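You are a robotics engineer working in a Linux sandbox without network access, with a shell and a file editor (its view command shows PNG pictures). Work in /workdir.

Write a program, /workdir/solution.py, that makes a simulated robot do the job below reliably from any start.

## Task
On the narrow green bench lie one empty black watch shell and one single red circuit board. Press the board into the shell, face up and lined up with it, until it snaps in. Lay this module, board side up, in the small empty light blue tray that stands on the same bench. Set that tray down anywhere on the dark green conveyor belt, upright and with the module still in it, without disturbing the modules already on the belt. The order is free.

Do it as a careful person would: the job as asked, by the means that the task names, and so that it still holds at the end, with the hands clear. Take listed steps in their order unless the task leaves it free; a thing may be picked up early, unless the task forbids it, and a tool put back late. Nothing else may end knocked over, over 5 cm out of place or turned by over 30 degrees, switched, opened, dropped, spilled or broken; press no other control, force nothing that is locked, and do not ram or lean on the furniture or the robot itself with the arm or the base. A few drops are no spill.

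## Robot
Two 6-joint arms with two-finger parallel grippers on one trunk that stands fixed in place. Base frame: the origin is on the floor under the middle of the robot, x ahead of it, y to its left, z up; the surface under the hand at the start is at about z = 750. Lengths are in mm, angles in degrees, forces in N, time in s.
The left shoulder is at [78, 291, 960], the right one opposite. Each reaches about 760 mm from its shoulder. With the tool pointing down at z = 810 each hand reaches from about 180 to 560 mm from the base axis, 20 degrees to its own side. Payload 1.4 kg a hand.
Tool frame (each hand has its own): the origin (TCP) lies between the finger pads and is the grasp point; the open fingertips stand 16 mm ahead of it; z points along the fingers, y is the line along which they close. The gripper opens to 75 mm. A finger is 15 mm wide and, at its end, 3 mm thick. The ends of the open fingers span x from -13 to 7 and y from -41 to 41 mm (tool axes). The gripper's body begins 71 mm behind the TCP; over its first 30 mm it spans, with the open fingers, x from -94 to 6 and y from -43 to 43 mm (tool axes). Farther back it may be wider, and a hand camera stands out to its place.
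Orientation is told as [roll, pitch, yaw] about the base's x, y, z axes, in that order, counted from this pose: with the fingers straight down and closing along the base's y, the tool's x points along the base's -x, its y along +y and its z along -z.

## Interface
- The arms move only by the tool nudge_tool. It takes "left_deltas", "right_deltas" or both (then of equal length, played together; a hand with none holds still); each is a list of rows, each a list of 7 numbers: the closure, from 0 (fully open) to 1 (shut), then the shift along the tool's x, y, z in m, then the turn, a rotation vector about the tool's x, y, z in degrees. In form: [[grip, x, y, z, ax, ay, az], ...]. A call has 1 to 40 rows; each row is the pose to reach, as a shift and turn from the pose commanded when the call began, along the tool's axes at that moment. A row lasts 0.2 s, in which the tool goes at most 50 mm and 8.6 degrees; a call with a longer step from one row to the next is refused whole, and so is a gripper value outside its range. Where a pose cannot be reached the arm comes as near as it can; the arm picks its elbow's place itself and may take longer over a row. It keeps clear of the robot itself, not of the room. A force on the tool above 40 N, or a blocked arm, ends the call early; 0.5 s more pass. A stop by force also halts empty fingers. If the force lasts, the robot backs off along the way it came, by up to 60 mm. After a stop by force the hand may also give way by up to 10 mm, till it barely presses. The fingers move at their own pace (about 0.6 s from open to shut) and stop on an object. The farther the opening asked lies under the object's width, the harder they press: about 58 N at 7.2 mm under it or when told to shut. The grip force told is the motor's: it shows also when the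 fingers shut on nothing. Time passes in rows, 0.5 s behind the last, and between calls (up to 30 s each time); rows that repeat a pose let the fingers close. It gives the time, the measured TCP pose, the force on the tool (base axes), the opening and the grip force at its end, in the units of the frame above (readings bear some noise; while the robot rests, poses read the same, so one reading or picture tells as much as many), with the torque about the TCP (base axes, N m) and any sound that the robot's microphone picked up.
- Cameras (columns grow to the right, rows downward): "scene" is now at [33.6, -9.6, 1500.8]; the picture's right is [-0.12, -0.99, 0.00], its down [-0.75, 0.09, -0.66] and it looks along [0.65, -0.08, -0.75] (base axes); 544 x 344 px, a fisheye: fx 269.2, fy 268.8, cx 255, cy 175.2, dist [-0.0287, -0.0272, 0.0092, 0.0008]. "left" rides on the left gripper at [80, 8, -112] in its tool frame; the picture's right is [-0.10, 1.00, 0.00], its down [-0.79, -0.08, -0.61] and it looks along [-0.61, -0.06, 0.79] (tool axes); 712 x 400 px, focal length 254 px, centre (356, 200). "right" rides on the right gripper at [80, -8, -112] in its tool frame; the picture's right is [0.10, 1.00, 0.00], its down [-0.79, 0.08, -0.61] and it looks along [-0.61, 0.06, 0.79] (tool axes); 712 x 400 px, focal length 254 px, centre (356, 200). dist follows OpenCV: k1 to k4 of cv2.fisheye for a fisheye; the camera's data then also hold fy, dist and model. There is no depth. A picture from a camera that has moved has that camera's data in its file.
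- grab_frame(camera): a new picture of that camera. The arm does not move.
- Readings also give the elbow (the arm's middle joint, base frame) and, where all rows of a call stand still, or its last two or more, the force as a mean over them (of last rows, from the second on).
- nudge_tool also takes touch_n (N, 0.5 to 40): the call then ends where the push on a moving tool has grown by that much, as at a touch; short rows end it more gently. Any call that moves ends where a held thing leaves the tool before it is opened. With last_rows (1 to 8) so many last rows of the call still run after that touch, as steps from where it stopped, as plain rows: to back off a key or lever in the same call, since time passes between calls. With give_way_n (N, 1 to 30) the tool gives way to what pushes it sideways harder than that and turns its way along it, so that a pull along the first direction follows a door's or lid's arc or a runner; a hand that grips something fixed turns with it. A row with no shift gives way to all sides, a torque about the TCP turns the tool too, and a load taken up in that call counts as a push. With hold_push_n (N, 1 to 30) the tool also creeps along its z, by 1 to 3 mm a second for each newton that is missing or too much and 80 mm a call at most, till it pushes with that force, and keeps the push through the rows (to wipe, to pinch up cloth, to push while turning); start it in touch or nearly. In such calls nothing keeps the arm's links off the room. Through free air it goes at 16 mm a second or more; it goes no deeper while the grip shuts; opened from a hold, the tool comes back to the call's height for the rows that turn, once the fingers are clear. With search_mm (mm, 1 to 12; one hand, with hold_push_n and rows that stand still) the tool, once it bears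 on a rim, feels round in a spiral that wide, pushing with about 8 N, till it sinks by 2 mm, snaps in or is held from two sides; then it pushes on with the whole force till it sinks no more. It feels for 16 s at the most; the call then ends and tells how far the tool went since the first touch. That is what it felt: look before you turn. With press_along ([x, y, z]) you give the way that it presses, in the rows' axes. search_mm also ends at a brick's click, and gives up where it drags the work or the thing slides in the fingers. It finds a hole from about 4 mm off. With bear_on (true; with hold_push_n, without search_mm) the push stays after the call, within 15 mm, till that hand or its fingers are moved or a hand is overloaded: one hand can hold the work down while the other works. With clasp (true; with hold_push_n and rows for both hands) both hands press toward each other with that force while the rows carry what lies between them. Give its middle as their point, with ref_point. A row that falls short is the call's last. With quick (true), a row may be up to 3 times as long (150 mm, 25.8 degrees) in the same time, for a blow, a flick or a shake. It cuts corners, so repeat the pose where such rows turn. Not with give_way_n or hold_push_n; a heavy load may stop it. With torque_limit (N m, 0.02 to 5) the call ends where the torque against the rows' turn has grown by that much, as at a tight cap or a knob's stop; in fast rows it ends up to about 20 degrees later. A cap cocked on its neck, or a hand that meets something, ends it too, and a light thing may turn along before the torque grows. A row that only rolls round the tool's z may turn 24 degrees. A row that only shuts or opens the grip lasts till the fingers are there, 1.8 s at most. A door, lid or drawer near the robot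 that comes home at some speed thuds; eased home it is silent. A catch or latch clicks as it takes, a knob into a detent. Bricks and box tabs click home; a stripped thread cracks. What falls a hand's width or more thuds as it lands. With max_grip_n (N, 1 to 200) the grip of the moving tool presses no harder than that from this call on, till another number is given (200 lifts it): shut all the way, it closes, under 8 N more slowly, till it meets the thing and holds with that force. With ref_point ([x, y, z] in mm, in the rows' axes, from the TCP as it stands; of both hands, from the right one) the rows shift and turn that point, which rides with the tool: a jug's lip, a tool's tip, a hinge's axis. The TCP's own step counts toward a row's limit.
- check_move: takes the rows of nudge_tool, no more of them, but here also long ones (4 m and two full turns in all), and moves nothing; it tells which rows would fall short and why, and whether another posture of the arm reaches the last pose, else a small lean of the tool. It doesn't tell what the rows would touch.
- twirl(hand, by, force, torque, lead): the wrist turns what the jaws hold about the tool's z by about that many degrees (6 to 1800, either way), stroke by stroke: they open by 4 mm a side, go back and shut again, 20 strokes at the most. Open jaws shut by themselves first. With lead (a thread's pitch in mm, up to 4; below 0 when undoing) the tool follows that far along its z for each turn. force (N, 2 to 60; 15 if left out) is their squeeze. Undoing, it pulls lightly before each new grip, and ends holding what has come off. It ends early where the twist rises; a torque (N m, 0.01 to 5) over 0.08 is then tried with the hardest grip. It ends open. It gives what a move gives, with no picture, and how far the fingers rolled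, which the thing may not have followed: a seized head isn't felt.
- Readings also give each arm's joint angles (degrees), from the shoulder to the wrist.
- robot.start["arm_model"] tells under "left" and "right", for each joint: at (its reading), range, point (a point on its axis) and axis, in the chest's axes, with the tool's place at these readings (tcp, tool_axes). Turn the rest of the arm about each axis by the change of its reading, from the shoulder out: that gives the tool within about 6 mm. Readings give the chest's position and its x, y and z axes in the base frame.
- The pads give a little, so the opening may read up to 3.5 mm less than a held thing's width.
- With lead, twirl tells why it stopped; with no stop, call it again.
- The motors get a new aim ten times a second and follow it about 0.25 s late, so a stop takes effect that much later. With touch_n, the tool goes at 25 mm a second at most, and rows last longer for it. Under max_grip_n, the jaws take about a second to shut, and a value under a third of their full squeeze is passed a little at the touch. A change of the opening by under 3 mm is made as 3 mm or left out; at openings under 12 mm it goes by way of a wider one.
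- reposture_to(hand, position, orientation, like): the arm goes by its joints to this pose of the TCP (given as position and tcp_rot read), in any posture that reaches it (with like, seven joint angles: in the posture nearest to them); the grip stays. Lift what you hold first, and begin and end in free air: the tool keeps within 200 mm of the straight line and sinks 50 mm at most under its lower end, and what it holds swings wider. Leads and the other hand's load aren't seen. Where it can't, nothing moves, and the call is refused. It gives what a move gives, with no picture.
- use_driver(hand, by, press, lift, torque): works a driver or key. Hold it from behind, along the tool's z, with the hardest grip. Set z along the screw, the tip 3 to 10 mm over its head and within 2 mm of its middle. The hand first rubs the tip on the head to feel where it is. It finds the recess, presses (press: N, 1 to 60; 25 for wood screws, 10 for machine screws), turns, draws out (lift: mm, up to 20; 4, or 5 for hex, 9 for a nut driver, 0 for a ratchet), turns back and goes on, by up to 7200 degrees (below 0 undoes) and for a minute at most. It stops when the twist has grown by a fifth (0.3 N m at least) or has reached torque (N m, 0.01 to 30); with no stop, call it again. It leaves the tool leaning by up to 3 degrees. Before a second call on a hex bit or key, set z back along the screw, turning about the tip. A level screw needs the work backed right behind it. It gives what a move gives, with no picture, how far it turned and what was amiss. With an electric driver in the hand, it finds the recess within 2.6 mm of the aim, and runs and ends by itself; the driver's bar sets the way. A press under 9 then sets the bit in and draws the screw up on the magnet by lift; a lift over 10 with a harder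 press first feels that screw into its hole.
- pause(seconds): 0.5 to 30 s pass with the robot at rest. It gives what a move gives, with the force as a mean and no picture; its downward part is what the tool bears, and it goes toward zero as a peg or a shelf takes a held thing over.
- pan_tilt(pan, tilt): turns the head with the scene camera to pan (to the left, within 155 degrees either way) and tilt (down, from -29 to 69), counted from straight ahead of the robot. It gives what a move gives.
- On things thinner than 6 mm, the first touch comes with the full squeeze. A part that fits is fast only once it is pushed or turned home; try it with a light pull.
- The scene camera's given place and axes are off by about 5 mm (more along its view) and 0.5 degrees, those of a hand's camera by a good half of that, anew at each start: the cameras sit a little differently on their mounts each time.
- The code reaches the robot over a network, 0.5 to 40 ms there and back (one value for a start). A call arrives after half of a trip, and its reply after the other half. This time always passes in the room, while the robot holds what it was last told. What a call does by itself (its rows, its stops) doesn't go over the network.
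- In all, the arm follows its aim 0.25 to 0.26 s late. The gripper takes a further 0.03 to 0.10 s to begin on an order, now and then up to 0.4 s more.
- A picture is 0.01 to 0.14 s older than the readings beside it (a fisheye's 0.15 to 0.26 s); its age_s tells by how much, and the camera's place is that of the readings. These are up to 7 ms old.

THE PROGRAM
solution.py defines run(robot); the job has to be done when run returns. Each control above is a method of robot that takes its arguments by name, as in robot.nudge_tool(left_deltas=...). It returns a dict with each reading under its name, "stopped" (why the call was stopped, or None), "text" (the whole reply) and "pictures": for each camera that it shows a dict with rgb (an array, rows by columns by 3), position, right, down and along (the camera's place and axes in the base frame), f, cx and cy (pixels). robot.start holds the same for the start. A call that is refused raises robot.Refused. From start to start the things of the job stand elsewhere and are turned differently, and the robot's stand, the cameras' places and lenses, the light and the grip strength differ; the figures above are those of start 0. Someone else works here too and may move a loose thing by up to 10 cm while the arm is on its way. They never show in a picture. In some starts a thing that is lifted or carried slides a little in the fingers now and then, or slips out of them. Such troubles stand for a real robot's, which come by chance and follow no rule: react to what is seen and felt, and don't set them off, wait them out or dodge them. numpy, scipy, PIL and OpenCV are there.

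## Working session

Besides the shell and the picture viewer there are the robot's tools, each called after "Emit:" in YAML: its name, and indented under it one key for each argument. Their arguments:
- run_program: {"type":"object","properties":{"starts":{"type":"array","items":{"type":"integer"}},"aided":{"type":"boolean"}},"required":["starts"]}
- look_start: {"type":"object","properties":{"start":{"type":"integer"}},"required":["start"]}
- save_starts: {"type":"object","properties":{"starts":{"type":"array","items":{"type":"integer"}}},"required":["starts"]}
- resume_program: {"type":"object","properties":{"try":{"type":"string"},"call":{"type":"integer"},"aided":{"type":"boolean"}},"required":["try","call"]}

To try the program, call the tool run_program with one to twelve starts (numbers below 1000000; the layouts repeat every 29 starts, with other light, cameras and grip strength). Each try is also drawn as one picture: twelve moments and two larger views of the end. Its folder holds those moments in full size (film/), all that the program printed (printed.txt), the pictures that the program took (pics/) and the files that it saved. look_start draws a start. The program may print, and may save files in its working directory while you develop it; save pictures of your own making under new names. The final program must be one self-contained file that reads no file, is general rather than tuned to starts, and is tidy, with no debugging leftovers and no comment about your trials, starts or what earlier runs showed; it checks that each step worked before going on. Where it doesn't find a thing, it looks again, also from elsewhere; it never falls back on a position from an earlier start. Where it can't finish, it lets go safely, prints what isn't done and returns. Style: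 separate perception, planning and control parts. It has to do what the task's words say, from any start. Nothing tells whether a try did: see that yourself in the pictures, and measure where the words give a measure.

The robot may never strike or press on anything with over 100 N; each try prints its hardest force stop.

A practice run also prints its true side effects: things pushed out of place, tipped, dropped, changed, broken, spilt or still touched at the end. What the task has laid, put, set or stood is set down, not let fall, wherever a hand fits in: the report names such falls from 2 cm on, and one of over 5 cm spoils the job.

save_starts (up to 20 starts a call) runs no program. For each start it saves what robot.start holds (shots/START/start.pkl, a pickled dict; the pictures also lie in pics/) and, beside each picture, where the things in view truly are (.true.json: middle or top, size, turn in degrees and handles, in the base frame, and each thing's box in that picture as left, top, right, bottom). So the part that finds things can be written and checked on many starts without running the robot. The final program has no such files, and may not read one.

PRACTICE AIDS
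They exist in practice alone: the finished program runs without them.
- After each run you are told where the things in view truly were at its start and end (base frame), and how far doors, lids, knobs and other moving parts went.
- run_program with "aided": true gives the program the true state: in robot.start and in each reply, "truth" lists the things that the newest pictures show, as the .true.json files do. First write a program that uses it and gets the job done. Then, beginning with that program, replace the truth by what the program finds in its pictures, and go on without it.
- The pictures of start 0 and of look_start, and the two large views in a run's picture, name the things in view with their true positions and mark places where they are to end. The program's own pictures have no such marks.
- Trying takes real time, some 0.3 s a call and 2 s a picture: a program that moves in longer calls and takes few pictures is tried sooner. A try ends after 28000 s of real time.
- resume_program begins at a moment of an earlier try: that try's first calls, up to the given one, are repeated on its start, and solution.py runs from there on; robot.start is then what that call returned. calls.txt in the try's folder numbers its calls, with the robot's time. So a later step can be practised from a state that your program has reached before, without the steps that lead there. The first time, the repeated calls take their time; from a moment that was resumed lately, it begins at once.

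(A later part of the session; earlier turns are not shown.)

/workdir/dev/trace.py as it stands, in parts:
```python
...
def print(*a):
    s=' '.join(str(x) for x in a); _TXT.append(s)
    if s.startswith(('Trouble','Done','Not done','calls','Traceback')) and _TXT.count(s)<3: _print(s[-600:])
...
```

Emit:
run_program:
  starts: [300,301,302,303,304,305,306,307,308,309,310,311]

```text
start 300: the program ran to its end; ended at 217 s after 193 calls; force stops 0; side effects: none; picture: runs/035_start300/film.png
truly, at the start (base frame, mm): wet-glued watch module middle [329.0, -41.0, 755.0], turned 40.0 degrees; small light blue tray top [377.0, 95.0, 754.0], turned 154.0 degrees; small light blue tray middle [377.0, 95.0, 774.0], turned 154.0 degrees; green conveyor belt middle [715.0, 0.0, 711.0], turned 90.0 degrees; wet-glued red circuit board middle [413.0, -127.0, 754.0], turned 90.0 degrees; red circuit board middle [285.0, -389.0, 786.0], turned 68.0 degrees; red circuit board middle [324.0, -386.0, 792.0], turned 118.0 degrees; red circuit board middle [293.0, -378.0, 779.0], turned 26.0 degrees; red circuit board middle [279.0, -404.0, 794.0], turned -158.0 degrees; red circuit board middle [360.0, -397.0, 786.0], turned 84.0 degrees; red circuit board middle [305.0, -420.0, 789.0], turned 23.0 degrees; red circuit board middle [302.0, -412.0, 783.0], turned -45.0 degrees; red circuit board middle [382.0, -396.0, 782.0], turned 158.0 degrees; red circuit board middle [303.0, -426.0, 786.0], turned -60.0 degrees; red circuit board middle [399.0, -412.0, 801.0], turned 38.0 degrees; red circuit board middle [387.0, -418.0, 785.0], turned -24.0 degrees
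truly, at the end (base frame, mm): wet-glued watch module middle [622.0, -85.0, 755.0], turned 92.0 degrees; small light blue tray top [622.0, -64.0, 750.0], turned 91.0 degrees; small light blue tray middle [622.0, -64.0, 770.0], turned 91.0 degrees; green conveyor belt middle [715.0, 0.0, 711.0], turned 90.0 degrees; red circuit board middle [284.0, -493.0, 796.0], turned 111.0 degrees; red circuit board middle [269.0, -519.0, 781.0], turned -176.0 degrees; red circuit board middle [279.0, -404.0, 794.0], turned -158.0 degrees; red circuit board middle [299.0, -483.0, 786.0], turned 137.0 degrees; red circuit board middle [276.0, -520.0, 776.0], turned -163.0 degrees; red circuit board middle [303.0, -426.0, 786.0], turned -60.0 degrees; red circuit board middle [299.0, -479.0, 780.0], turned 11.0 degrees; red circuit board middle [285.0, -389.0, 786.0], turned 68.0 degrees; red circuit board middle [305.0, -420.0, 789.0], turned 23.0 degrees; red circuit board middle [302.0, -412.0, 783.0], turned -45.0 degrees; red circuit board middle [301.0, -435.0, 775.0], turned -57.0 degrees; red circuit board middle [313.0, -521.0, 788.0], turned -104.0 degrees
Trouble: the shell is no longer where it was
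Done: the tray stands on the belt with the module in it.

start 301: the program ran to its end; ended at 187 s after 157 calls; force stops 0; side effects: none; picture: runs/035_start301/film.png
truly, at the start (base frame, mm): wet-glued watch module middle [364.0, -52.0, 755.0], turned 149.0 degrees; small light blue tray top [397.0, 188.0, 754.0], turned -40.0 degrees; small light blue tray middle [397.0, 188.0, 774.0], turned -40.0 degrees; green conveyor belt middle [715.0, 0.0, 711.0], turned 90.0 degrees; wet-glued red circuit board middle [413.0, -127.0, 754.0], turned 90.0 degrees; red circuit board middle [324.0, -386.0, 792.0], turned 118.0 degrees; red circuit board middle [285.0, -389.0, 786.0], turned 68.0 degrees; red circuit board middle [293.0, -378.0, 779.0], turned 26.0 degrees; fitted red circuit board middle [619.0, 223.0, 752.0], turned -94.0 degrees; black watch module middle [628.0, 237.0, 751.0], turned -94.0 degrees; red circuit board middle [279.0, -404.0, 794.0], turned -158.0 degrees; red circuit board middle [360.0, -397.0, 786.0], turned 84.0 degrees; red circuit board middle [382.0, -396.0, 782.0], turned 158.0 degrees; red circuit board middle [305.0, -420.0, 789.0], turned 23.0 degrees; red circuit board middle [302.0, -412.0, 783.0], turned -45.0 degrees; red circuit board middle [303.0, -426.0, 786.0], turned -60.0 degrees
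truly, at the end (base frame, mm): wet-glued watch module middle [627.0, -46.0, 755.0], turned 99.0 degrees; small light blue tray top [621.0, -40.0, 750.0], turned -81.0 degrees; small light blue tray middle [621.0, -40.0, 770.0], turned -81.0 degrees; green conveyor belt middle [715.0, 0.0, 711.0], turned 90.0 degrees; red circuit board middle [284.0, -493.0, 796.0], turned 111.0 degrees; red circuit board middle [279.0, -404.0, 794.0], turned -158.0 degrees; red circuit board middle [269.0, -519.0, 781.0], turned -176.0 degrees; red circuit board middle [299.0, -483.0, 786.0], turned 137.0 degrees; red circuit board middle [303.0, -426.0, 786.0], turned -60.0 degrees; red circuit board middle [285.0, -389.0, 786.0], turned 68.0 degrees; red circuit board middle [305.0, -420.0, 789.0], turned 23.0 degrees; red circuit board middle [299.0, -479.0, 780.0], turned 11.0 degrees; red circuit board middle [302.0, -412.0, 783.0], turned -45.0 degrees; red circuit board middle [301.0, -435.0, 775.0], turned -57.0 degrees; red circuit board middle [313.0, -521.0, 788.0], turned -104.0 degrees; red circuit board middle [324.0, -386.0, 792.0], turned 118.0 degrees
Done: the tray stands on the belt with the module in it.

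start 302: the program ran to its end; ended at 217 s after 185 calls; force stops 0; side effects: none; picture: runs/035_start302/film.png
truly, at the start (base frame, mm): wet-glued watch module middle [349.0, -36.0, 755.0], turned -165.0 degrees; small light blue tray top [300.0, 101.0, 754.0], turned -80.0 degrees; small light blue tray middle [300.0, 101.0, 774.0], turned -80.0 degrees; green conveyor belt middle [666.0, 0.0, 711.0], turned 90.0 degrees; wet-glued red circuit board middle [362.0, -127.0, 754.0], turned 90.0 degrees; red circuit board middle [274.0, -386.0, 792.0], turned 118.0 degrees; red circuit board middle [243.0, -378.0, 779.0], turned 26.0 degrees; red circuit board middle [235.0, -389.0, 786.0], turned 68.0 degrees; red circuit board middle [332.0, -396.0, 782.0], turned 158.0 degrees; red circuit board middle [310.0, -397.0, 786.0], turned 84.0 degrees; fitted red circuit board middle [569.0, 223.0, 752.0], turned -94.0 degrees; red circuit board middle [349.0, -413.0, 801.0], turned 38.0 degrees; red circuit board middle [229.0, -404.0, 794.0], turned -158.0 degrees; fitted red circuit board middle [551.0, -208.0, 758.0], turned 125.0 degrees; black watch module middle [578.0, 236.0, 751.0], turned -94.0 degrees; red circuit board middle [255.0, -420.0, 789.0], turned 23.0 degrees
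truly, at the end (base frame, mm): wet-glued watch module middle [609.0, 100.0, 755.0], turned 179.0 degrees; small light blue tray top [586.0, 94.0, 750.0], turned -180.0 degrees; small light blue tray middle [586.0, 94.0, 770.0], turned -180.0 degrees; green conveyor belt middle [666.0, 0.0, 711.0], turned 90.0 degrees; red circuit board middle [234.0, -493.0, 796.0], turned 111.0 degrees; red circuit board middle [249.0, -483.0, 786.0], turned 137.0 degrees; red circuit board middle [229.0, -404.0, 794.0], turned -158.0 degrees; red circuit board middle [219.0, -519.0, 781.0], turned -176.0 degrees; red circuit board middle [253.0, -426.0, 786.0], turned -60.0 degrees; red circuit board middle [248.0, -479.0, 780.0], turned 11.0 degrees; red circuit board middle [226.0, -520.0, 776.0], turned -163.0 degrees; red circuit board middle [255.0, -420.0, 789.0], turned 23.0 degrees; red circuit board middle [263.0, -522.0, 788.0], turned -104.0 degrees; red circuit board middle [252.0, -412.0, 783.0], turned -45.0 degrees; red circuit board middle [251.0, -436.0, 775.0], turned -57.0 degrees; red circuit board middle [235.0, -389.0, 786.0], turned 68.0 degrees
Done: the tray stands on the belt with the module in it.

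start 303: the program ran to its end; ended at 253 s after 210 calls; force stops 0; side effects: none; picture: runs/035_start303/film.png
truly, at the start (base frame, mm): wet-glued watch module middle [355.0, -113.0, 755.0], turned -92.0 degrees; small light blue tray top [439.0, 213.0, 754.0], turned 100.0 degrees; small light blue tray middle [439.0, 213.0, 774.0], turned 100.0 degrees; green conveyor belt middle [716.0, 0.0, 711.0], turned 90.0 degrees; wet-glued red circuit board middle [412.0, -127.0, 754.0], turned 90.0 degrees; red circuit board middle [324.0, -386.0, 792.0], turned 118.0 degrees; red circuit board middle [293.0, -378.0, 779.0], turned 26.0 degrees; red circuit board middle [285.0, -389.0, 786.0], turned 68.0 degrees; fitted red circuit board middle [619.0, 223.0, 752.0], turned -94.0 degrees; red circuit board middle [360.0, -397.0, 786.0], turned 84.0 degrees; red circuit board middle [382.0, -396.0, 782.0], turned 158.0 degrees; black watch module middle [628.0, 236.0, 751.0], turned -94.0 degrees; red circuit board middle [279.0, -404.0, 794.0], turned -158.0 degrees; fitted red circuit board middle [601.0, -208.0, 758.0], turned 125.0 degrees; red circuit board middle [305.0, -420.0, 789.0], turned 23.0 degrees; red circuit board middle [302.0, -412.0, 783.0], turned -45.0 degrees
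truly, at the end (base frame, mm): wet-glued watch module middle [632.0, 81.0, 755.0], turned -105.0 degrees; small light blue tray top [637.0, 55.0, 750.0], turned 79.0 degrees; small light blue tray middle [637.0, 55.0, 770.0], turned 79.0 degrees; green conveyor belt middle [716.0, 0.0, 711.0], turned 90.0 degrees; red circuit board middle [284.0, -493.0, 796.0], turned 111.0 degrees; red circuit board middle [269.0, -519.0, 781.0], turned -176.0 degrees; red circuit board middle [279.0, -404.0, 794.0], turned -158.0 degrees; red circuit board middle [299.0, -483.0, 786.0], turned 137.0 degrees; red circuit board middle [276.0, -520.0, 776.0], turned -163.0 degrees; red circuit board middle [303.0, -426.0, 786.0], turned -60.0 degrees; red circuit board middle [298.0, -479.0, 780.0], turned 11.0 degrees; red circuit board middle [285.0, -389.0, 786.0], turned 68.0 degrees; red circuit board middle [305.0, -420.0, 789.0], turned 23.0 degrees; red circuit board middle [302.0, -412.0, 783.0], turned -45.0 degrees; red circuit board middle [313.0, -522.0, 788.0], turned -104.0 degrees; red circuit board middle [301.0, -436.0, 775.0], turned -57.0 degrees
Done: the tray stands on the belt with the module in it.

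start 304: the program ran to its end; ended at 214 s after 180 calls; force stops 0; side effects: none; picture: runs/035_start304/film.png
truly, at the start (base frame, mm): wet-glued watch module middle [478.0, -65.0, 755.0], turned -14.0 degrees; small light blue tray top [371.0, 214.0, 754.0], turned 69.0 degrees; small light blue tray middle [371.0, 214.0, 774.0], turned 69.0 degrees; green conveyor belt middle [716.0, 0.0, 711.0], turned 90.0 degrees; wet-glued red circuit board middle [412.0, -127.0, 754.0], turned 90.0 degrees; red circuit board middle [324.0, -386.0, 792.0], turned 118.0 degrees; red circuit board middle [285.0, -389.0, 786.0], turned 68.0 degrees; red circuit board middle [293.0, -378.0, 779.0], turned 26.0 degrees; red circuit board middle [360.0, -397.0, 786.0], turned 84.0 degrees; red circuit board middle [382.0, -396.0, 782.0], turned 158.0 degrees; red circuit board middle [279.0, -404.0, 794.0], turned -158.0 degrees; red circuit board middle [305.0, -420.0, 789.0], turned 23.0 degrees; red circuit board middle [302.0, -412.0, 783.0], turned -45.0 degrees; red circuit board middle [303.0, -426.0, 786.0], turned -60.0 degrees; red circuit board middle [399.0, -413.0, 801.0], turned 38.0 degrees; red circuit board middle [387.0, -418.0, 785.0], turned -24.0 degrees
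truly, at the end (base frame, mm): wet-glued watch module middle [627.0, 83.0, 755.0], turned -98.0 degrees; small light blue tray top [629.0, 60.0, 750.0], turned 82.0 degrees; small light blue tray middle [629.0, 60.0, 770.0], turned 82.0 degrees; green conveyor belt middle [716.0, 0.0, 711.0], turned 90.0 degrees; red circuit board middle [284.0, -493.0, 796.0], turned 111.0 degrees; red circuit board middle [269.0, -519.0, 781.0], turned -176.0 degrees; red circuit board middle [279.0, -404.0, 794.0], turned -158.0 degrees; red circuit board middle [276.0, -520.0, 776.0], turned -163.0 degrees; red circuit board middle [299.0, -483.0, 786.0], turned 137.0 degrees; red circuit board middle [298.0, -479.0, 780.0], turned 11.0 degrees; red circuit board middle [303.0, -426.0, 786.0], turned -60.0 degrees; red circuit board middle [285.0, -389.0, 786.0], turned 68.0 degrees; red circuit board middle [305.0, -420.0, 789.0], turned 23.0 degrees; red circuit board middle [313.0, -522.0, 788.0], turned -104.0 degrees; red circuit board middle [302.0, -412.0, 783.0], turned -45.0 degrees; red circuit board middle [285.0, -527.0, 779.0], turned -76.0 degrees
Done: the tray stands on the belt with the module in it.

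start 305: the program ran to its end; ended at 211 s after 178 calls; force stops 0; side effects: none; picture: runs/035_start305/film.png
truly, at the start (base frame, mm): wet-glued watch module middle [384.0, -34.0, 755.0], turned -65.0 degrees; small light blue tray top [415.0, 105.0, 754.0], turned 162.0 degrees; small light blue tray middle [415.0, 105.0, 774.0], turned 162.0 degrees; green conveyor belt middle [716.0, 0.0, 711.0], turned 90.0 degrees; wet-glued red circuit board middle [412.0, -127.0, 754.0], turned 90.0 degrees; red circuit board middle [324.0, -386.0, 792.0], turned 118.0 degrees; red circuit board middle [293.0, -378.0, 779.0], turned 26.0 degrees; red circuit board middle [285.0, -389.0, 786.0], turned 68.0 degrees; red circuit board middle [382.0, -396.0, 782.0], turned 158.0 degrees; red circuit board middle [360.0, -397.0, 786.0], turned 84.0 degrees; red circuit board middle [399.0, -413.0, 801.0], turned 38.0 degrees; red circuit board middle [279.0, -404.0, 794.0], turned -158.0 degrees; red circuit board middle [305.0, -420.0, 789.0], turned 23.0 degrees; red circuit board middle [303.0, -426.0, 786.0], turned -60.0 degrees; red circuit board middle [387.0, -418.0, 785.0], turned -24.0 degrees; red circuit board middle [302.0, -412.0, 783.0], turned -45.0 degrees
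truly, at the end (base frame, mm): wet-glued watch module middle [615.0, -9.0, 755.0], turned -78.0 degrees; small light blue tray top [626.0, -30.0, 750.0], turned 102.0 degrees; small light blue tray middle [626.0, -30.0, 770.0], turned 102.0 degrees; green conveyor belt middle [716.0, 0.0, 711.0], turned 90.0 degrees; red circuit board middle [284.0, -493.0, 796.0], turned 111.0 degrees; red circuit board middle [279.0, -404.0, 794.0], turned -158.0 degrees; red circuit board middle [269.0, -519.0, 781.0], turned -176.0 degrees; red circuit board middle [299.0, -483.0, 786.0], turned 137.0 degrees; red circuit board middle [285.0, -389.0, 786.0], turned 68.0 degrees; red circuit board middle [303.0, -426.0, 786.0], turned -60.0 degrees; red circuit board middle [305.0, -420.0, 789.0], turned 23.0 degrees; red circuit board middle [302.0, -412.0, 783.0], turned -45.0 degrees; red circuit board middle [298.0, -479.0, 780.0], turned 11.0 degrees; red circuit board middle [301.0, -436.0, 775.0], turned -57.0 degrees; red circuit board middle [313.0, -522.0, 788.0], turned -104.0 degrees; red circuit board middle [293.0, -378.0, 779.0], turned 26.0 degrees
Done: the tray stands on the belt with the module in it.

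start 306: the program ran to its end; ended at 275 s after 222 calls; force stops 0; side effects: none; picture: runs/035_start306/film.png
truly, at the start (base frame, mm): wet-glued watch module middle [469.0, -11.0, 755.0], turned 116.0 degrees; small light blue tray top [409.0, 246.0, 754.0], turned 63.0 degrees; small light blue tray middle [409.0, 246.0, 774.0], turned 63.0 degrees; green conveyor belt middle [716.0, 0.0, 711.0], turned 90.0 degrees; wet-glued red circuit board middle [412.0, -127.0, 754.0], turned 90.0 degrees; fitted red circuit board middle [619.0, 223.0, 752.0], turned -94.0 degrees; black watch module middle [628.0, 236.0, 751.0], turned -94.0 degrees; red circuit board middle [285.0, -389.0, 786.0], turned 68.0 degrees; red circuit board middle [324.0, -386.0, 792.0], turned 118.0 degrees; red circuit board middle [293.0, -378.0, 779.0], turned 26.0 degrees; black charger block middle [661.0, 154.0, 1164.0], turned 90.0 degrees; red circuit board middle [279.0, -404.0, 794.0], turned -158.0 degrees; black charging puck middle [661.0, 160.0, 1180.0], turned 82.0 degrees; red circuit board middle [360.0, -397.0, 786.0], turned 84.0 degrees; red circuit board middle [305.0, -420.0, 789.0], turned 23.0 degrees; red circuit board middle [302.0, -412.0, 783.0], turned -45.0 degrees
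truly, at the end (base frame, mm): wet-glued watch module middle [629.0, 91.0, 755.0], turned -104.0 degrees; small light blue tray top [630.0, 64.0, 750.0], turned 77.0 degrees; small light blue tray middle [630.0, 64.0, 770.0], turned 77.0 degrees; green conveyor belt middle [716.0, 0.0, 711.0], turned 90.0 degrees; red circuit board middle [284.0, -493.0, 796.0], turned 111.0 degrees; red circuit board middle [269.0, -519.0, 781.0], turned -176.0 degrees; red circuit board middle [279.0, -404.0, 794.0], turned -158.0 degrees; red circuit board middle [299.0, -483.0, 786.0], turned 137.0 degrees; red circuit board middle [276.0, -520.0, 776.0], turned -163.0 degrees; red circuit board middle [298.0, -479.0, 780.0], turned 11.0 degrees; red circuit board middle [303.0, -426.0, 786.0], turned -60.0 degrees; red circuit board middle [285.0, -389.0, 786.0], turned 68.0 degrees; red circuit board middle [305.0, -420.0, 789.0], turned 23.0 degrees; red circuit board middle [302.0, -412.0, 783.0], turned -45.0 degrees; red circuit board middle [313.0, -522.0, 788.0], turned -104.0 degrees; red circuit board middle [301.0, -436.0, 775.0], turned -57.0 degrees
Trouble: the fingers did not get round the shell
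Done: the tray stands on the belt with the module in it.

start 307: the program ran to its end; ended at 180 s after 155 calls; force stops 0; side effects: none; picture: runs/035_start307/film.png
truly, at the start (base frame, mm): wet-glued watch module middle [296.0, -30.0, 755.0], turned -2.0 degrees; small light blue tray top [344.0, 224.0, 754.0], turned 16.0 degrees; small light blue tray middle [344.0, 224.0, 774.0], turned 16.0 degrees; green conveyor belt middle [716.0, 0.0, 711.0], turned 90.0 degrees; wet-glued red circuit board middle [412.0, -127.0, 754.0], turned 90.0 degrees; red circuit board middle [324.0, -386.0, 792.0], turned 118.0 degrees; red circuit board middle [285.0, -389.0, 786.0], turned 68.0 degrees; red circuit board middle [293.0, -378.0, 779.0], turned 26.0 degrees; red circuit board middle [360.0, -397.0, 786.0], turned 84.0 degrees; red circuit board middle [382.0, -396.0, 782.0], turned 158.0 degrees; fitted red circuit board middle [619.0, 223.0, 752.0], turned -94.0 degrees; red circuit board middle [279.0, -404.0, 794.0], turned -158.0 degrees; black watch module middle [628.0, 236.0, 751.0], turned -94.0 degrees; red circuit board middle [305.0, -420.0, 789.0], turned 23.0 degrees; red circuit board middle [302.0, -412.0, 783.0], turned -45.0 degrees; red circuit board middle [303.0, -426.0, 786.0], turned -60.0 degrees
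truly, at the end (base frame, mm): wet-glued watch module middle [626.0, 63.0, 755.0], turned 77.0 degrees; small light blue tray top [625.0, 97.0, 750.0], turned 92.0 degrees; small light blue tray middle [625.0, 97.0, 770.0], turned 92.0 degrees; green conveyor belt middle [716.0, 0.0, 711.0], turned 90.0 degrees; red circuit board middle [284.0, -493.0, 796.0], turned 111.0 degrees; red circuit board middle [269.0, -519.0, 781.0], turned -176.0 degrees; red circuit board middle [279.0, -404.0, 794.0], turned -158.0 degrees; red circuit board middle [299.0, -483.0, 786.0], turned 137.0 degrees; red circuit board middle [276.0, -520.0, 776.0], turned -163.0 degrees; red circuit board middle [298.0, -479.0, 780.0], turned 11.0 degrees; red circuit board middle [303.0, -426.0, 786.0], turned -60.0 degrees; red circuit board middle [285.0, -389.0, 786.0], turned 68.0 degrees; red circuit board middle [305.0, -420.0, 789.0], turned 23.0 degrees; red circuit board middle [302.0, -412.0, 783.0], turned -45.0 degrees; red circuit board middle [313.0, -522.0, 788.0], turned -104.0 degrees; red circuit board middle [301.0, -436.0, 775.0], turned -57.0 degrees
Done: the tray stands on the belt with the module in it.

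start 308: the program ran to its end; ended at 232 s after 199 calls; force stops 0; side effects: none; picture: runs/035_start308/film.png
truly, at the start (base frame, mm): wet-glued watch module middle [307.0, -202.0, 755.0], turned 109.0 degrees; small light blue tray top [297.0, 176.0, 754.0], turned 77.0 degrees; small light blue tray middle [297.0, 176.0, 774.0], turned 77.0 degrees; green conveyor belt middle [666.0, -50.0, 711.0], turned 90.0 degrees; wet-glued red circuit board middle [362.0, -177.0, 754.0], turned 90.0 degrees; red circuit board middle [274.0, -436.0, 792.0], turned 118.0 degrees; fitted red circuit board middle [551.0, -258.0, 758.0], turned 125.0 degrees; red circuit board middle [243.0, -428.0, 779.0], turned 26.0 degrees; red circuit board middle [235.0, -439.0, 786.0], turned 68.0 degrees; red circuit board middle [332.0, -446.0, 782.0], turned 158.0 degrees; red circuit board middle [310.0, -447.0, 786.0], turned 84.0 degrees; black charger block middle [611.0, 104.0, 1164.0], turned 90.0 degrees; black watch module middle [553.0, -273.0, 751.0], turned 125.0 degrees; fitted red circuit board middle [569.0, 173.0, 752.0], turned -94.0 degrees; black charging puck middle [611.0, 110.0, 1180.0], turned 82.0 degrees; red circuit board middle [349.0, -463.0, 801.0], turned 38.0 degrees
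truly, at the end (base frame, mm): wet-glued watch module middle [582.0, -21.0, 755.0], turned 80.0 degrees; small light blue tray top [577.0, 6.0, 750.0], turned -100.0 degrees; small light blue tray middle [577.0, 6.0, 770.0], turned -100.0 degrees; green conveyor belt middle [666.0, -50.0, 711.0], turned 90.0 degrees; red circuit board middle [229.0, -454.0, 794.0], turned -158.0 degrees; red circuit board middle [235.0, -439.0, 786.0], turned 68.0 degrees; red circuit board middle [253.0, -476.0, 786.0], turned -60.0 degrees; red circuit board middle [255.0, -470.0, 789.0], turned 23.0 degrees; red circuit board middle [252.0, -462.0, 783.0], turned -45.0 degrees; red circuit board middle [274.0, -436.0, 792.0], turned 118.0 degrees; red circuit board middle [234.0, -543.0, 796.0], turned 111.0 degrees; red circuit board middle [243.0, -428.0, 779.0], turned 26.0 degrees; red circuit board middle [251.0, -486.0, 775.0], turned -57.0 degrees; red circuit board middle [249.0, -533.0, 786.0], turned 137.0 degrees; red circuit board middle [248.0, -529.0, 780.0], turned 11.0 degrees; red circuit board middle [219.0, -569.0, 781.0], turned -176.0 degrees
Done: the tray stands on the belt with the module in it.

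start 309: the program ran to its end; ended at 239 s after 195 calls; force stops 0; side effects: none; picture: runs/035_start309/film.png
truly, at the start (base frame, mm): wet-glued watch module middle [457.0, 51.0, 755.0], turned -99.0 degrees; small light blue tray top [419.0, 184.0, 754.0], turned 98.0 degrees; small light blue tray middle [419.0, 184.0, 774.0], turned 98.0 degrees; green conveyor belt middle [716.0, 50.0, 711.0], turned 90.0 degrees; wet-glued red circuit board middle [412.0, -77.0, 754.0], turned 90.0 degrees; red circuit board middle [324.0, -336.0, 792.0], turned 118.0 degrees; red circuit board middle [285.0, -339.0, 786.0], turned 68.0 degrees; red circuit board middle [293.0, -328.0, 779.0], turned 26.0 degrees; red circuit board middle [360.0, -347.0, 786.0], turned 84.0 degrees; red circuit board middle [382.0, -346.0, 782.0], turned 158.0 degrees; red circuit board middle [279.0, -354.0, 794.0], turned -158.0 degrees; red circuit board middle [305.0, -370.0, 789.0], turned 23.0 degrees; red circuit board middle [302.0, -362.0, 783.0], turned -45.0 degrees; red circuit board middle [303.0, -376.0, 786.0], turned -60.0 degrees; red circuit board middle [399.0, -363.0, 801.0], turned 38.0 degrees; red circuit board middle [387.0, -368.0, 785.0], turned -24.0 degrees
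truly, at the end (base frame, mm): wet-glued watch module middle [635.0, 67.0, 755.0], turned -97.0 degrees; small light blue tray top [629.0, 39.0, 750.0], turned 81.0 degrees; small light blue tray middle [629.0, 39.0, 770.0], turned 81.0 degrees; green conveyor belt middle [716.0, 50.0, 711.0], turned 90.0 degrees; red circuit board middle [284.0, -443.0, 796.0], turned 111.0 degrees; red circuit board middle [269.0, -469.0, 781.0], turned -176.0 degrees; red circuit board middle [276.0, -470.0, 776.0], turned -163.0 degrees; red circuit board middle [299.0, -433.0, 786.0], turned 137.0 degrees; red circuit board middle [313.0, -472.0, 788.0], turned -104.0 degrees; red circuit board middle [298.0, -429.0, 780.0], turned 11.0 degrees; red circuit board middle [285.0, -477.0, 779.0], turned -76.0 degrees; red circuit board middle [279.0, -354.0, 794.0], turned -158.0 degrees; red circuit board middle [312.0, -477.0, 786.0], turned -23.0 degrees; red circuit board middle [303.0, -376.0, 786.0], turned -60.0 degrees; red circuit board middle [305.0, -370.0, 789.0], turned 23.0 degrees; red circuit board middle [301.0, -386.0, 775.0], turned -57.0 degrees
Trouble: the tray is no longer where it was
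Done: the tray stands on the belt with the module in it.

start 310: the program ran to its end; ended at 233 s after 194 calls; force stops 0; side effects: none; picture: runs/035_start310/film.png
truly, at the start (base frame, mm): wet-glued watch module middle [278.0, -5.0, 755.0], turned -144.0 degrees; small light blue tray top [336.0, 157.0, 754.0], turned 104.0 degrees; small light blue tray middle [336.0, 157.0, 774.0], turned 104.0 degrees; green conveyor belt middle [666.0, 0.0, 711.0], turned 90.0 degrees; wet-glued red circuit board middle [362.0, -127.0, 754.0], turned 90.0 degrees; red circuit board middle [274.0, -386.0, 792.0], turned 118.0 degrees; red circuit board middle [243.0, -378.0, 779.0], turned 26.0 degrees; red circuit board middle [235.0, -389.0, 786.0], turned 68.0 degrees; fitted red circuit board middle [551.0, -208.0, 758.0], turned 125.0 degrees; red circuit board middle [332.0, -396.0, 782.0], turned 158.0 degrees; red circuit board middle [310.0, -397.0, 786.0], turned 84.0 degrees; fitted red circuit board middle [569.0, 223.0, 752.0], turned -94.0 degrees; red circuit board middle [349.0, -413.0, 801.0], turned 38.0 degrees; black watch module middle [553.0, -223.0, 751.0], turned 125.0 degrees; black watch module middle [578.0, 236.0, 751.0], turned -94.0 degrees; red circuit board middle [229.0, -404.0, 794.0], turned -158.0 degrees
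truly, at the end (base frame, mm): wet-glued watch module middle [616.0, 52.0, 755.0], turned -131.0 degrees; small light blue tray top [603.0, 24.0, 750.0], turned 49.0 degrees; small light blue tray middle [603.0, 24.0, 770.0], turned 49.0 degrees; green conveyor belt middle [666.0, 0.0, 711.0], turned 90.0 degrees; red circuit board middle [234.0, -493.0, 796.0], turned 111.0 degrees; red circuit board middle [229.0, -404.0, 794.0], turned -158.0 degrees; red circuit board middle [249.0, -483.0, 786.0], turned 137.0 degrees; red circuit board middle [219.0, -519.0, 781.0], turned -176.0 degrees; red circuit board middle [253.0, -426.0, 786.0], turned -60.0 degrees; red circuit board middle [248.0, -479.0, 780.0], turned 11.0 degrees; red circuit board middle [226.0, -520.0, 776.0], turned -163.0 degrees; red circuit board middle [255.0, -420.0, 789.0], turned 23.0 degrees; red circuit board middle [252.0, -412.0, 783.0], turned -45.0 degrees; red circuit board middle [263.0, -522.0, 788.0], turned -104.0 degrees; red circuit board middle [251.0, -436.0, 775.0], turned -57.0 degrees; red circuit board middle [235.0, -389.0, 786.0], turned 68.0 degrees
Done: the tray stands on the belt with the module in it.

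start 311: the program ran to its end; ended at 214 s after 174 calls; force stops 0; side effects: none; picture: runs/035_start311/film.png
truly, at the start (base frame, mm): wet-glued watch module middle [283.0, -88.0, 755.0], turned -173.0 degrees; small light blue tray top [346.0, 104.0, 754.0], turned -76.0 degrees; small light blue tray middle [346.0, 104.0, 774.0], turned -76.0 degrees; green conveyor belt middle [716.0, -50.0, 711.0], turned 90.0 degrees; wet-glued red circuit board middle [412.0, -177.0, 754.0], turned 90.0 degrees; red circuit board middle [324.0, -436.0, 792.0], turned 118.0 degrees; red circuit board middle [285.0, -439.0, 786.0], turned 68.0 degrees; red circuit board middle [293.0, -428.0, 779.0], turned 26.0 degrees; red circuit board middle [279.0, -454.0, 794.0], turned -158.0 degrees; red circuit board middle [360.0, -447.0, 786.0], turned 84.0 degrees; fitted red circuit board middle [619.0, 173.0, 752.0], turned -94.0 degrees; red circuit board middle [382.0, -446.0, 782.0], turned 158.0 degrees; red circuit board middle [305.0, -470.0, 789.0], turned 23.0 degrees; red circuit board middle [302.0, -462.0, 783.0], turned -45.0 degrees; red circuit board middle [303.0, -476.0, 786.0], turned -60.0 degrees; black watch module middle [628.0, 186.0, 751.0], turned -94.0 degrees
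truly, at the end (base frame, mm): wet-glued watch module middle [633.0, -70.0, 755.0], turned -51.0 degrees; small light blue tray top [665.0, -96.0, 750.0], turned -50.0 degrees; small light blue tray middle [665.0, -96.0, 770.0], turned -50.0 degrees; green conveyor belt middle [716.0, -50.0, 711.0], turned 90.0 degrees; red circuit board middle [279.0, -454.0, 794.0], turned -158.0 degrees; red circuit board middle [285.0, -439.0, 786.0], turned 68.0 degrees; red circuit board middle [303.0, -476.0, 786.0], turned -60.0 degrees; red circuit board middle [305.0, -470.0, 789.0], turned 23.0 degrees; red circuit board middle [302.0, -462.0, 783.0], turned -45.0 degrees; red circuit board middle [293.0, -428.0, 779.0], turned 26.0 degrees; red circuit board middle [284.0, -543.0, 796.0], turned 111.0 degrees; red circuit board middle [324.0, -436.0, 792.0], turned 118.0 degrees; red circuit board middle [301.0, -486.0, 775.0], turned -57.0 degrees; red circuit board middle [299.0, -533.0, 786.0], turned 137.0 degrees; red circuit board middle [269.0, -569.0, 781.0], turned -176.0 degrees; red circuit board middle [298.0, -529.0, 780.0], turned 11.0 degrees
Done: the tray stands on the belt with the module in it.
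```

```bash
cd /workdir && md5sum solution.py && wc -l solution.py && ls -d runs/035_* && ls runs/035_start300 runs/035_start300/film && for d in runs/035_*; do echo "== $d"; tail -n 4 $d/printed.txt; done
```

```text
9db173662bef7357ef909c40934d92ba  solution.py
1926 solution.py
runs/035_start300
runs/035_start301
runs/035_start302
runs/035_start303
runs/035_start304
runs/035_start305
runs/035_start306
runs/035_start307
runs/035_start308
runs/035_start309
runs/035_start310
runs/035_start311
runs/035_start300:
calls.txt
film
film.png
pics
printed.txt
solution.py

runs/035_start300/film:
00_0s.png
01_23s.png
02_33s.png
03_47s.png
04_64s.png
05_85s.png
06_109s.png
07_129s.png
08_144s.png
09_173s.png
10_190s.png
11_217s.png
== runs/035_start300
Trouble: the shell is no longer where it was
Done: the tray stands on the belt with the module in it.
== runs/035_start301
Done: the tray stands on the belt with the module in it.
== runs/035_start302
Done: the tray stands on the belt with the module in it.
== runs/035_start303
Done: the tray stands on the belt with the module in it.
== runs/035_start304
Done: the tray stands on the belt with the module in it.
== runs/035_start305
Done: the tray stands on the belt with the module in it.
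== runs/035_start306
Trouble: the fingers did not get round the shell
Done: the tray stands on the belt with the module in it.
== runs/035_start307
Done: the tray stands on the belt with the module in it.
== runs/035_start308
Done: the tray stands on the belt with the module in it.
== runs/035_start309
Trouble: the tray is no longer where it was
Done: the tray stands on the belt with the module in it.
== runs/035_start310
Done: the tray stands on the belt with the module in it.
== runs/035_start311
Done: the tray stands on the belt with the module in it.
```

```bash
cd /workdir && ls runs/035_start306/pics | tail -n 12; cat runs/035_start306/calls.txt | head -n 80; python3 -c "
from PIL import Image
print(Image.open('runs/035_start306/film.png').size)"
```

```text
226_left.json
226_left.png
228_left.json
228_left.png
231_left.json
231_left.png
233_scene.json
233_scene.png
234_left.json
234_left.png
247_scene.json
247_scene.png
1 0.8 s reposture_to
2 3.5 s nudge_tool
3 4.2 s reposture_to
4 6.6 s nudge_tool
5 7.7 s pan_tilt
6 7.7 s grab_frame
7 17.8 s nudge_tool
8 18.5 s nudge_tool
9 19.5 s nudge_tool
10 19.5 s grab_frame
11 20.4 s nudge_tool
12 20.5 s grab_frame
13 21.4 s nudge_tool
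14 21.4 s grab_frame
15 22.7 s nudge_tool
16 28.0 s nudge_tool
17 30.1 s nudge_tool
18 30.2 s grab_frame
19 30.4 s grab_frame
20 32.4 s nudge_tool
21 32.4 s grab_frame
22 32.4 s grab_frame
23 34.0 s nudge_tool
24 34.1 s grab_frame
25 35.7 s nudge_tool
26 35.7 s grab_frame
27 42.5 s nudge_tool
28 45.8 s nudge_tool
29 46.9 s pan_tilt
30 46.9 s grab_frame
31 56.5 s nudge_tool
32 57.8 s nudge_tool
33 58.7 s nudge_tool
34 58.8 s grab_frame
35 59.7 s nudge_tool
36 59.7 s grab_frame
37 60.7 s nudge_tool
38 60.7 s grab_frame
39 62.0 s nudge_tool
40 66.4 s nudge_tool
41 66.4 s grab_frame
42 66.7 s grab_frame
43 68.2 s nudge_tool
44 68.3 s grab_frame
45 68.3 s grab_frame
46 70.0 s nudge_tool
47 70.0 s grab_frame
48 71.7 s nudge_tool
49 71.7 s grab_frame
50 74.3 s nudge_tool
51 75.5 s nudge_tool
52 75.5 s grab_frame
53 81.2 s nudge_tool
54 85.7 s nudge_tool
55 86.7 s nudge_tool
56 86.7 s grab_frame
57 86.7 s grab_frame
58 87.8 s nudge_tool
59 88.5 s nudge_tool
60 89.4 s nudge_tool
61 90.4 s nudge_tool
62 91.3 s nudge_tool
63 92.2 s nudge_tool
64 93.2 s nudge_tool
65 94.1 s nudge_tool
66 95.0 s nudge_tool
67 95.8 s nudge_tool
68 96.7 s nudge_tool
69 97.8 s nudge_tool
70 99.7 s nudge_tool
71 102.9 s nudge_tool
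72 103.0 s grab_frame
73 103.1 s grab_frame
74 105.2 s nudge_tool
75 105.2 s grab_frame
76 105.3 s grab_frame
77 107.0 s nudge_tool
78 107.0 s grab_frame
79 108.8 s nudge_tool
80 108.8 s grab_frame
(1280, 1000)
```

View /workdir/runs/035_start306/film.png

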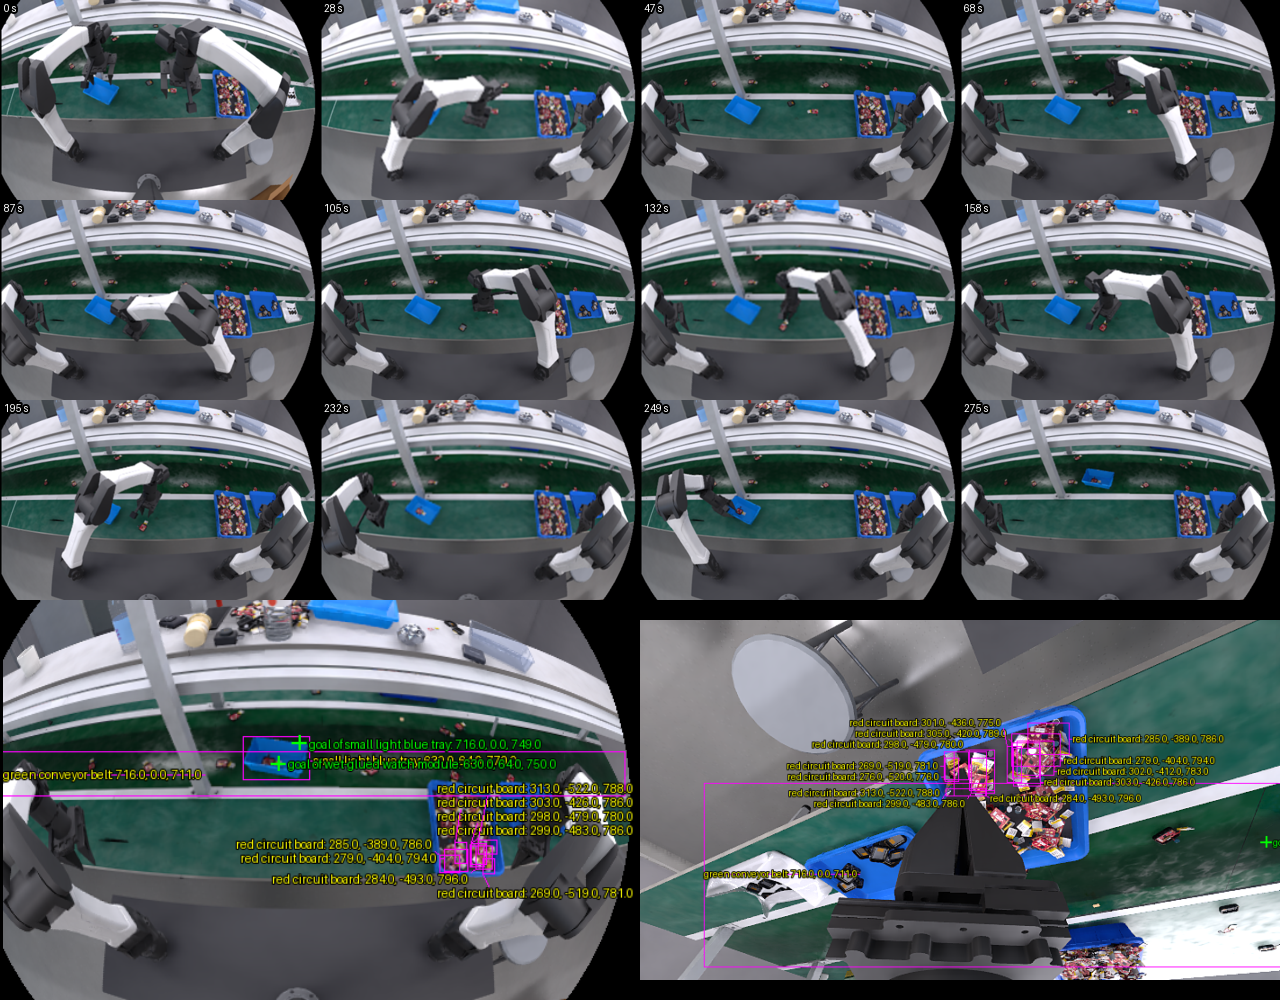

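```bash
cd /workdir && mkdir -p dev/out && cat > dev/endcheck.py <<'EOF'
import glob, os, re
import numpy as np, cv2
from PIL import Image, ImageDraw
runs = sorted(glob.glob('runs/035_start*'))
def blue_box(im, ymax=None):
    hsv = cv2.cvtColor(im, cv2.COLOR_RGB2HSV)
    m = ((hsv[...,0]>95)&(hsv[...,0]<115)&(hsv[...,1]>120)&(hsv[...,2]>70)).astype(np.uint8)
    return m
tiles=[]
for r in runs:
    hand = sorted(p for p in glob.glob(r+'/pics/*.png') if 'scene' not in p)
    p = hand[-1]
    im = Image.open(p).convert('RGB').resize((534,300))
    ImageDraw.Draw(im).text((4,4), os.path.basename(r)+' '+os.path.basename(p), fill=(255,255,0))
    tiles.append(im)
W=Image.new('RGB',(534*3,300*4))
for i,t in enumerate(tiles): W.paste(t,((i%3)*534,(i//3)*300))
W.save('dev/out/end_hand.png')
tiles=[]
for r in runs:
    p = sorted(glob.glob(r+'/pics/*scene.png'))[-1]
    im = Image.open(p).convert('RGB').crop((130,70,410,210)).resize((560,280),Image.LANCZOS)
    ImageDraw.Draw(im).text((4,4), os.path.basename(r)+' '+os.path.basename(p), fill=(255,255,0))
    tiles.append(im)
W=Image.new('RGB',(560*3,280*4))
for i,t in enumerate(tiles): W.paste(t,((i%3)*560,(i//3)*280))
W.save('dev/out/end_head.png')
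EOF
python3 dev/endcheck.py
```

```text
(no output)
```

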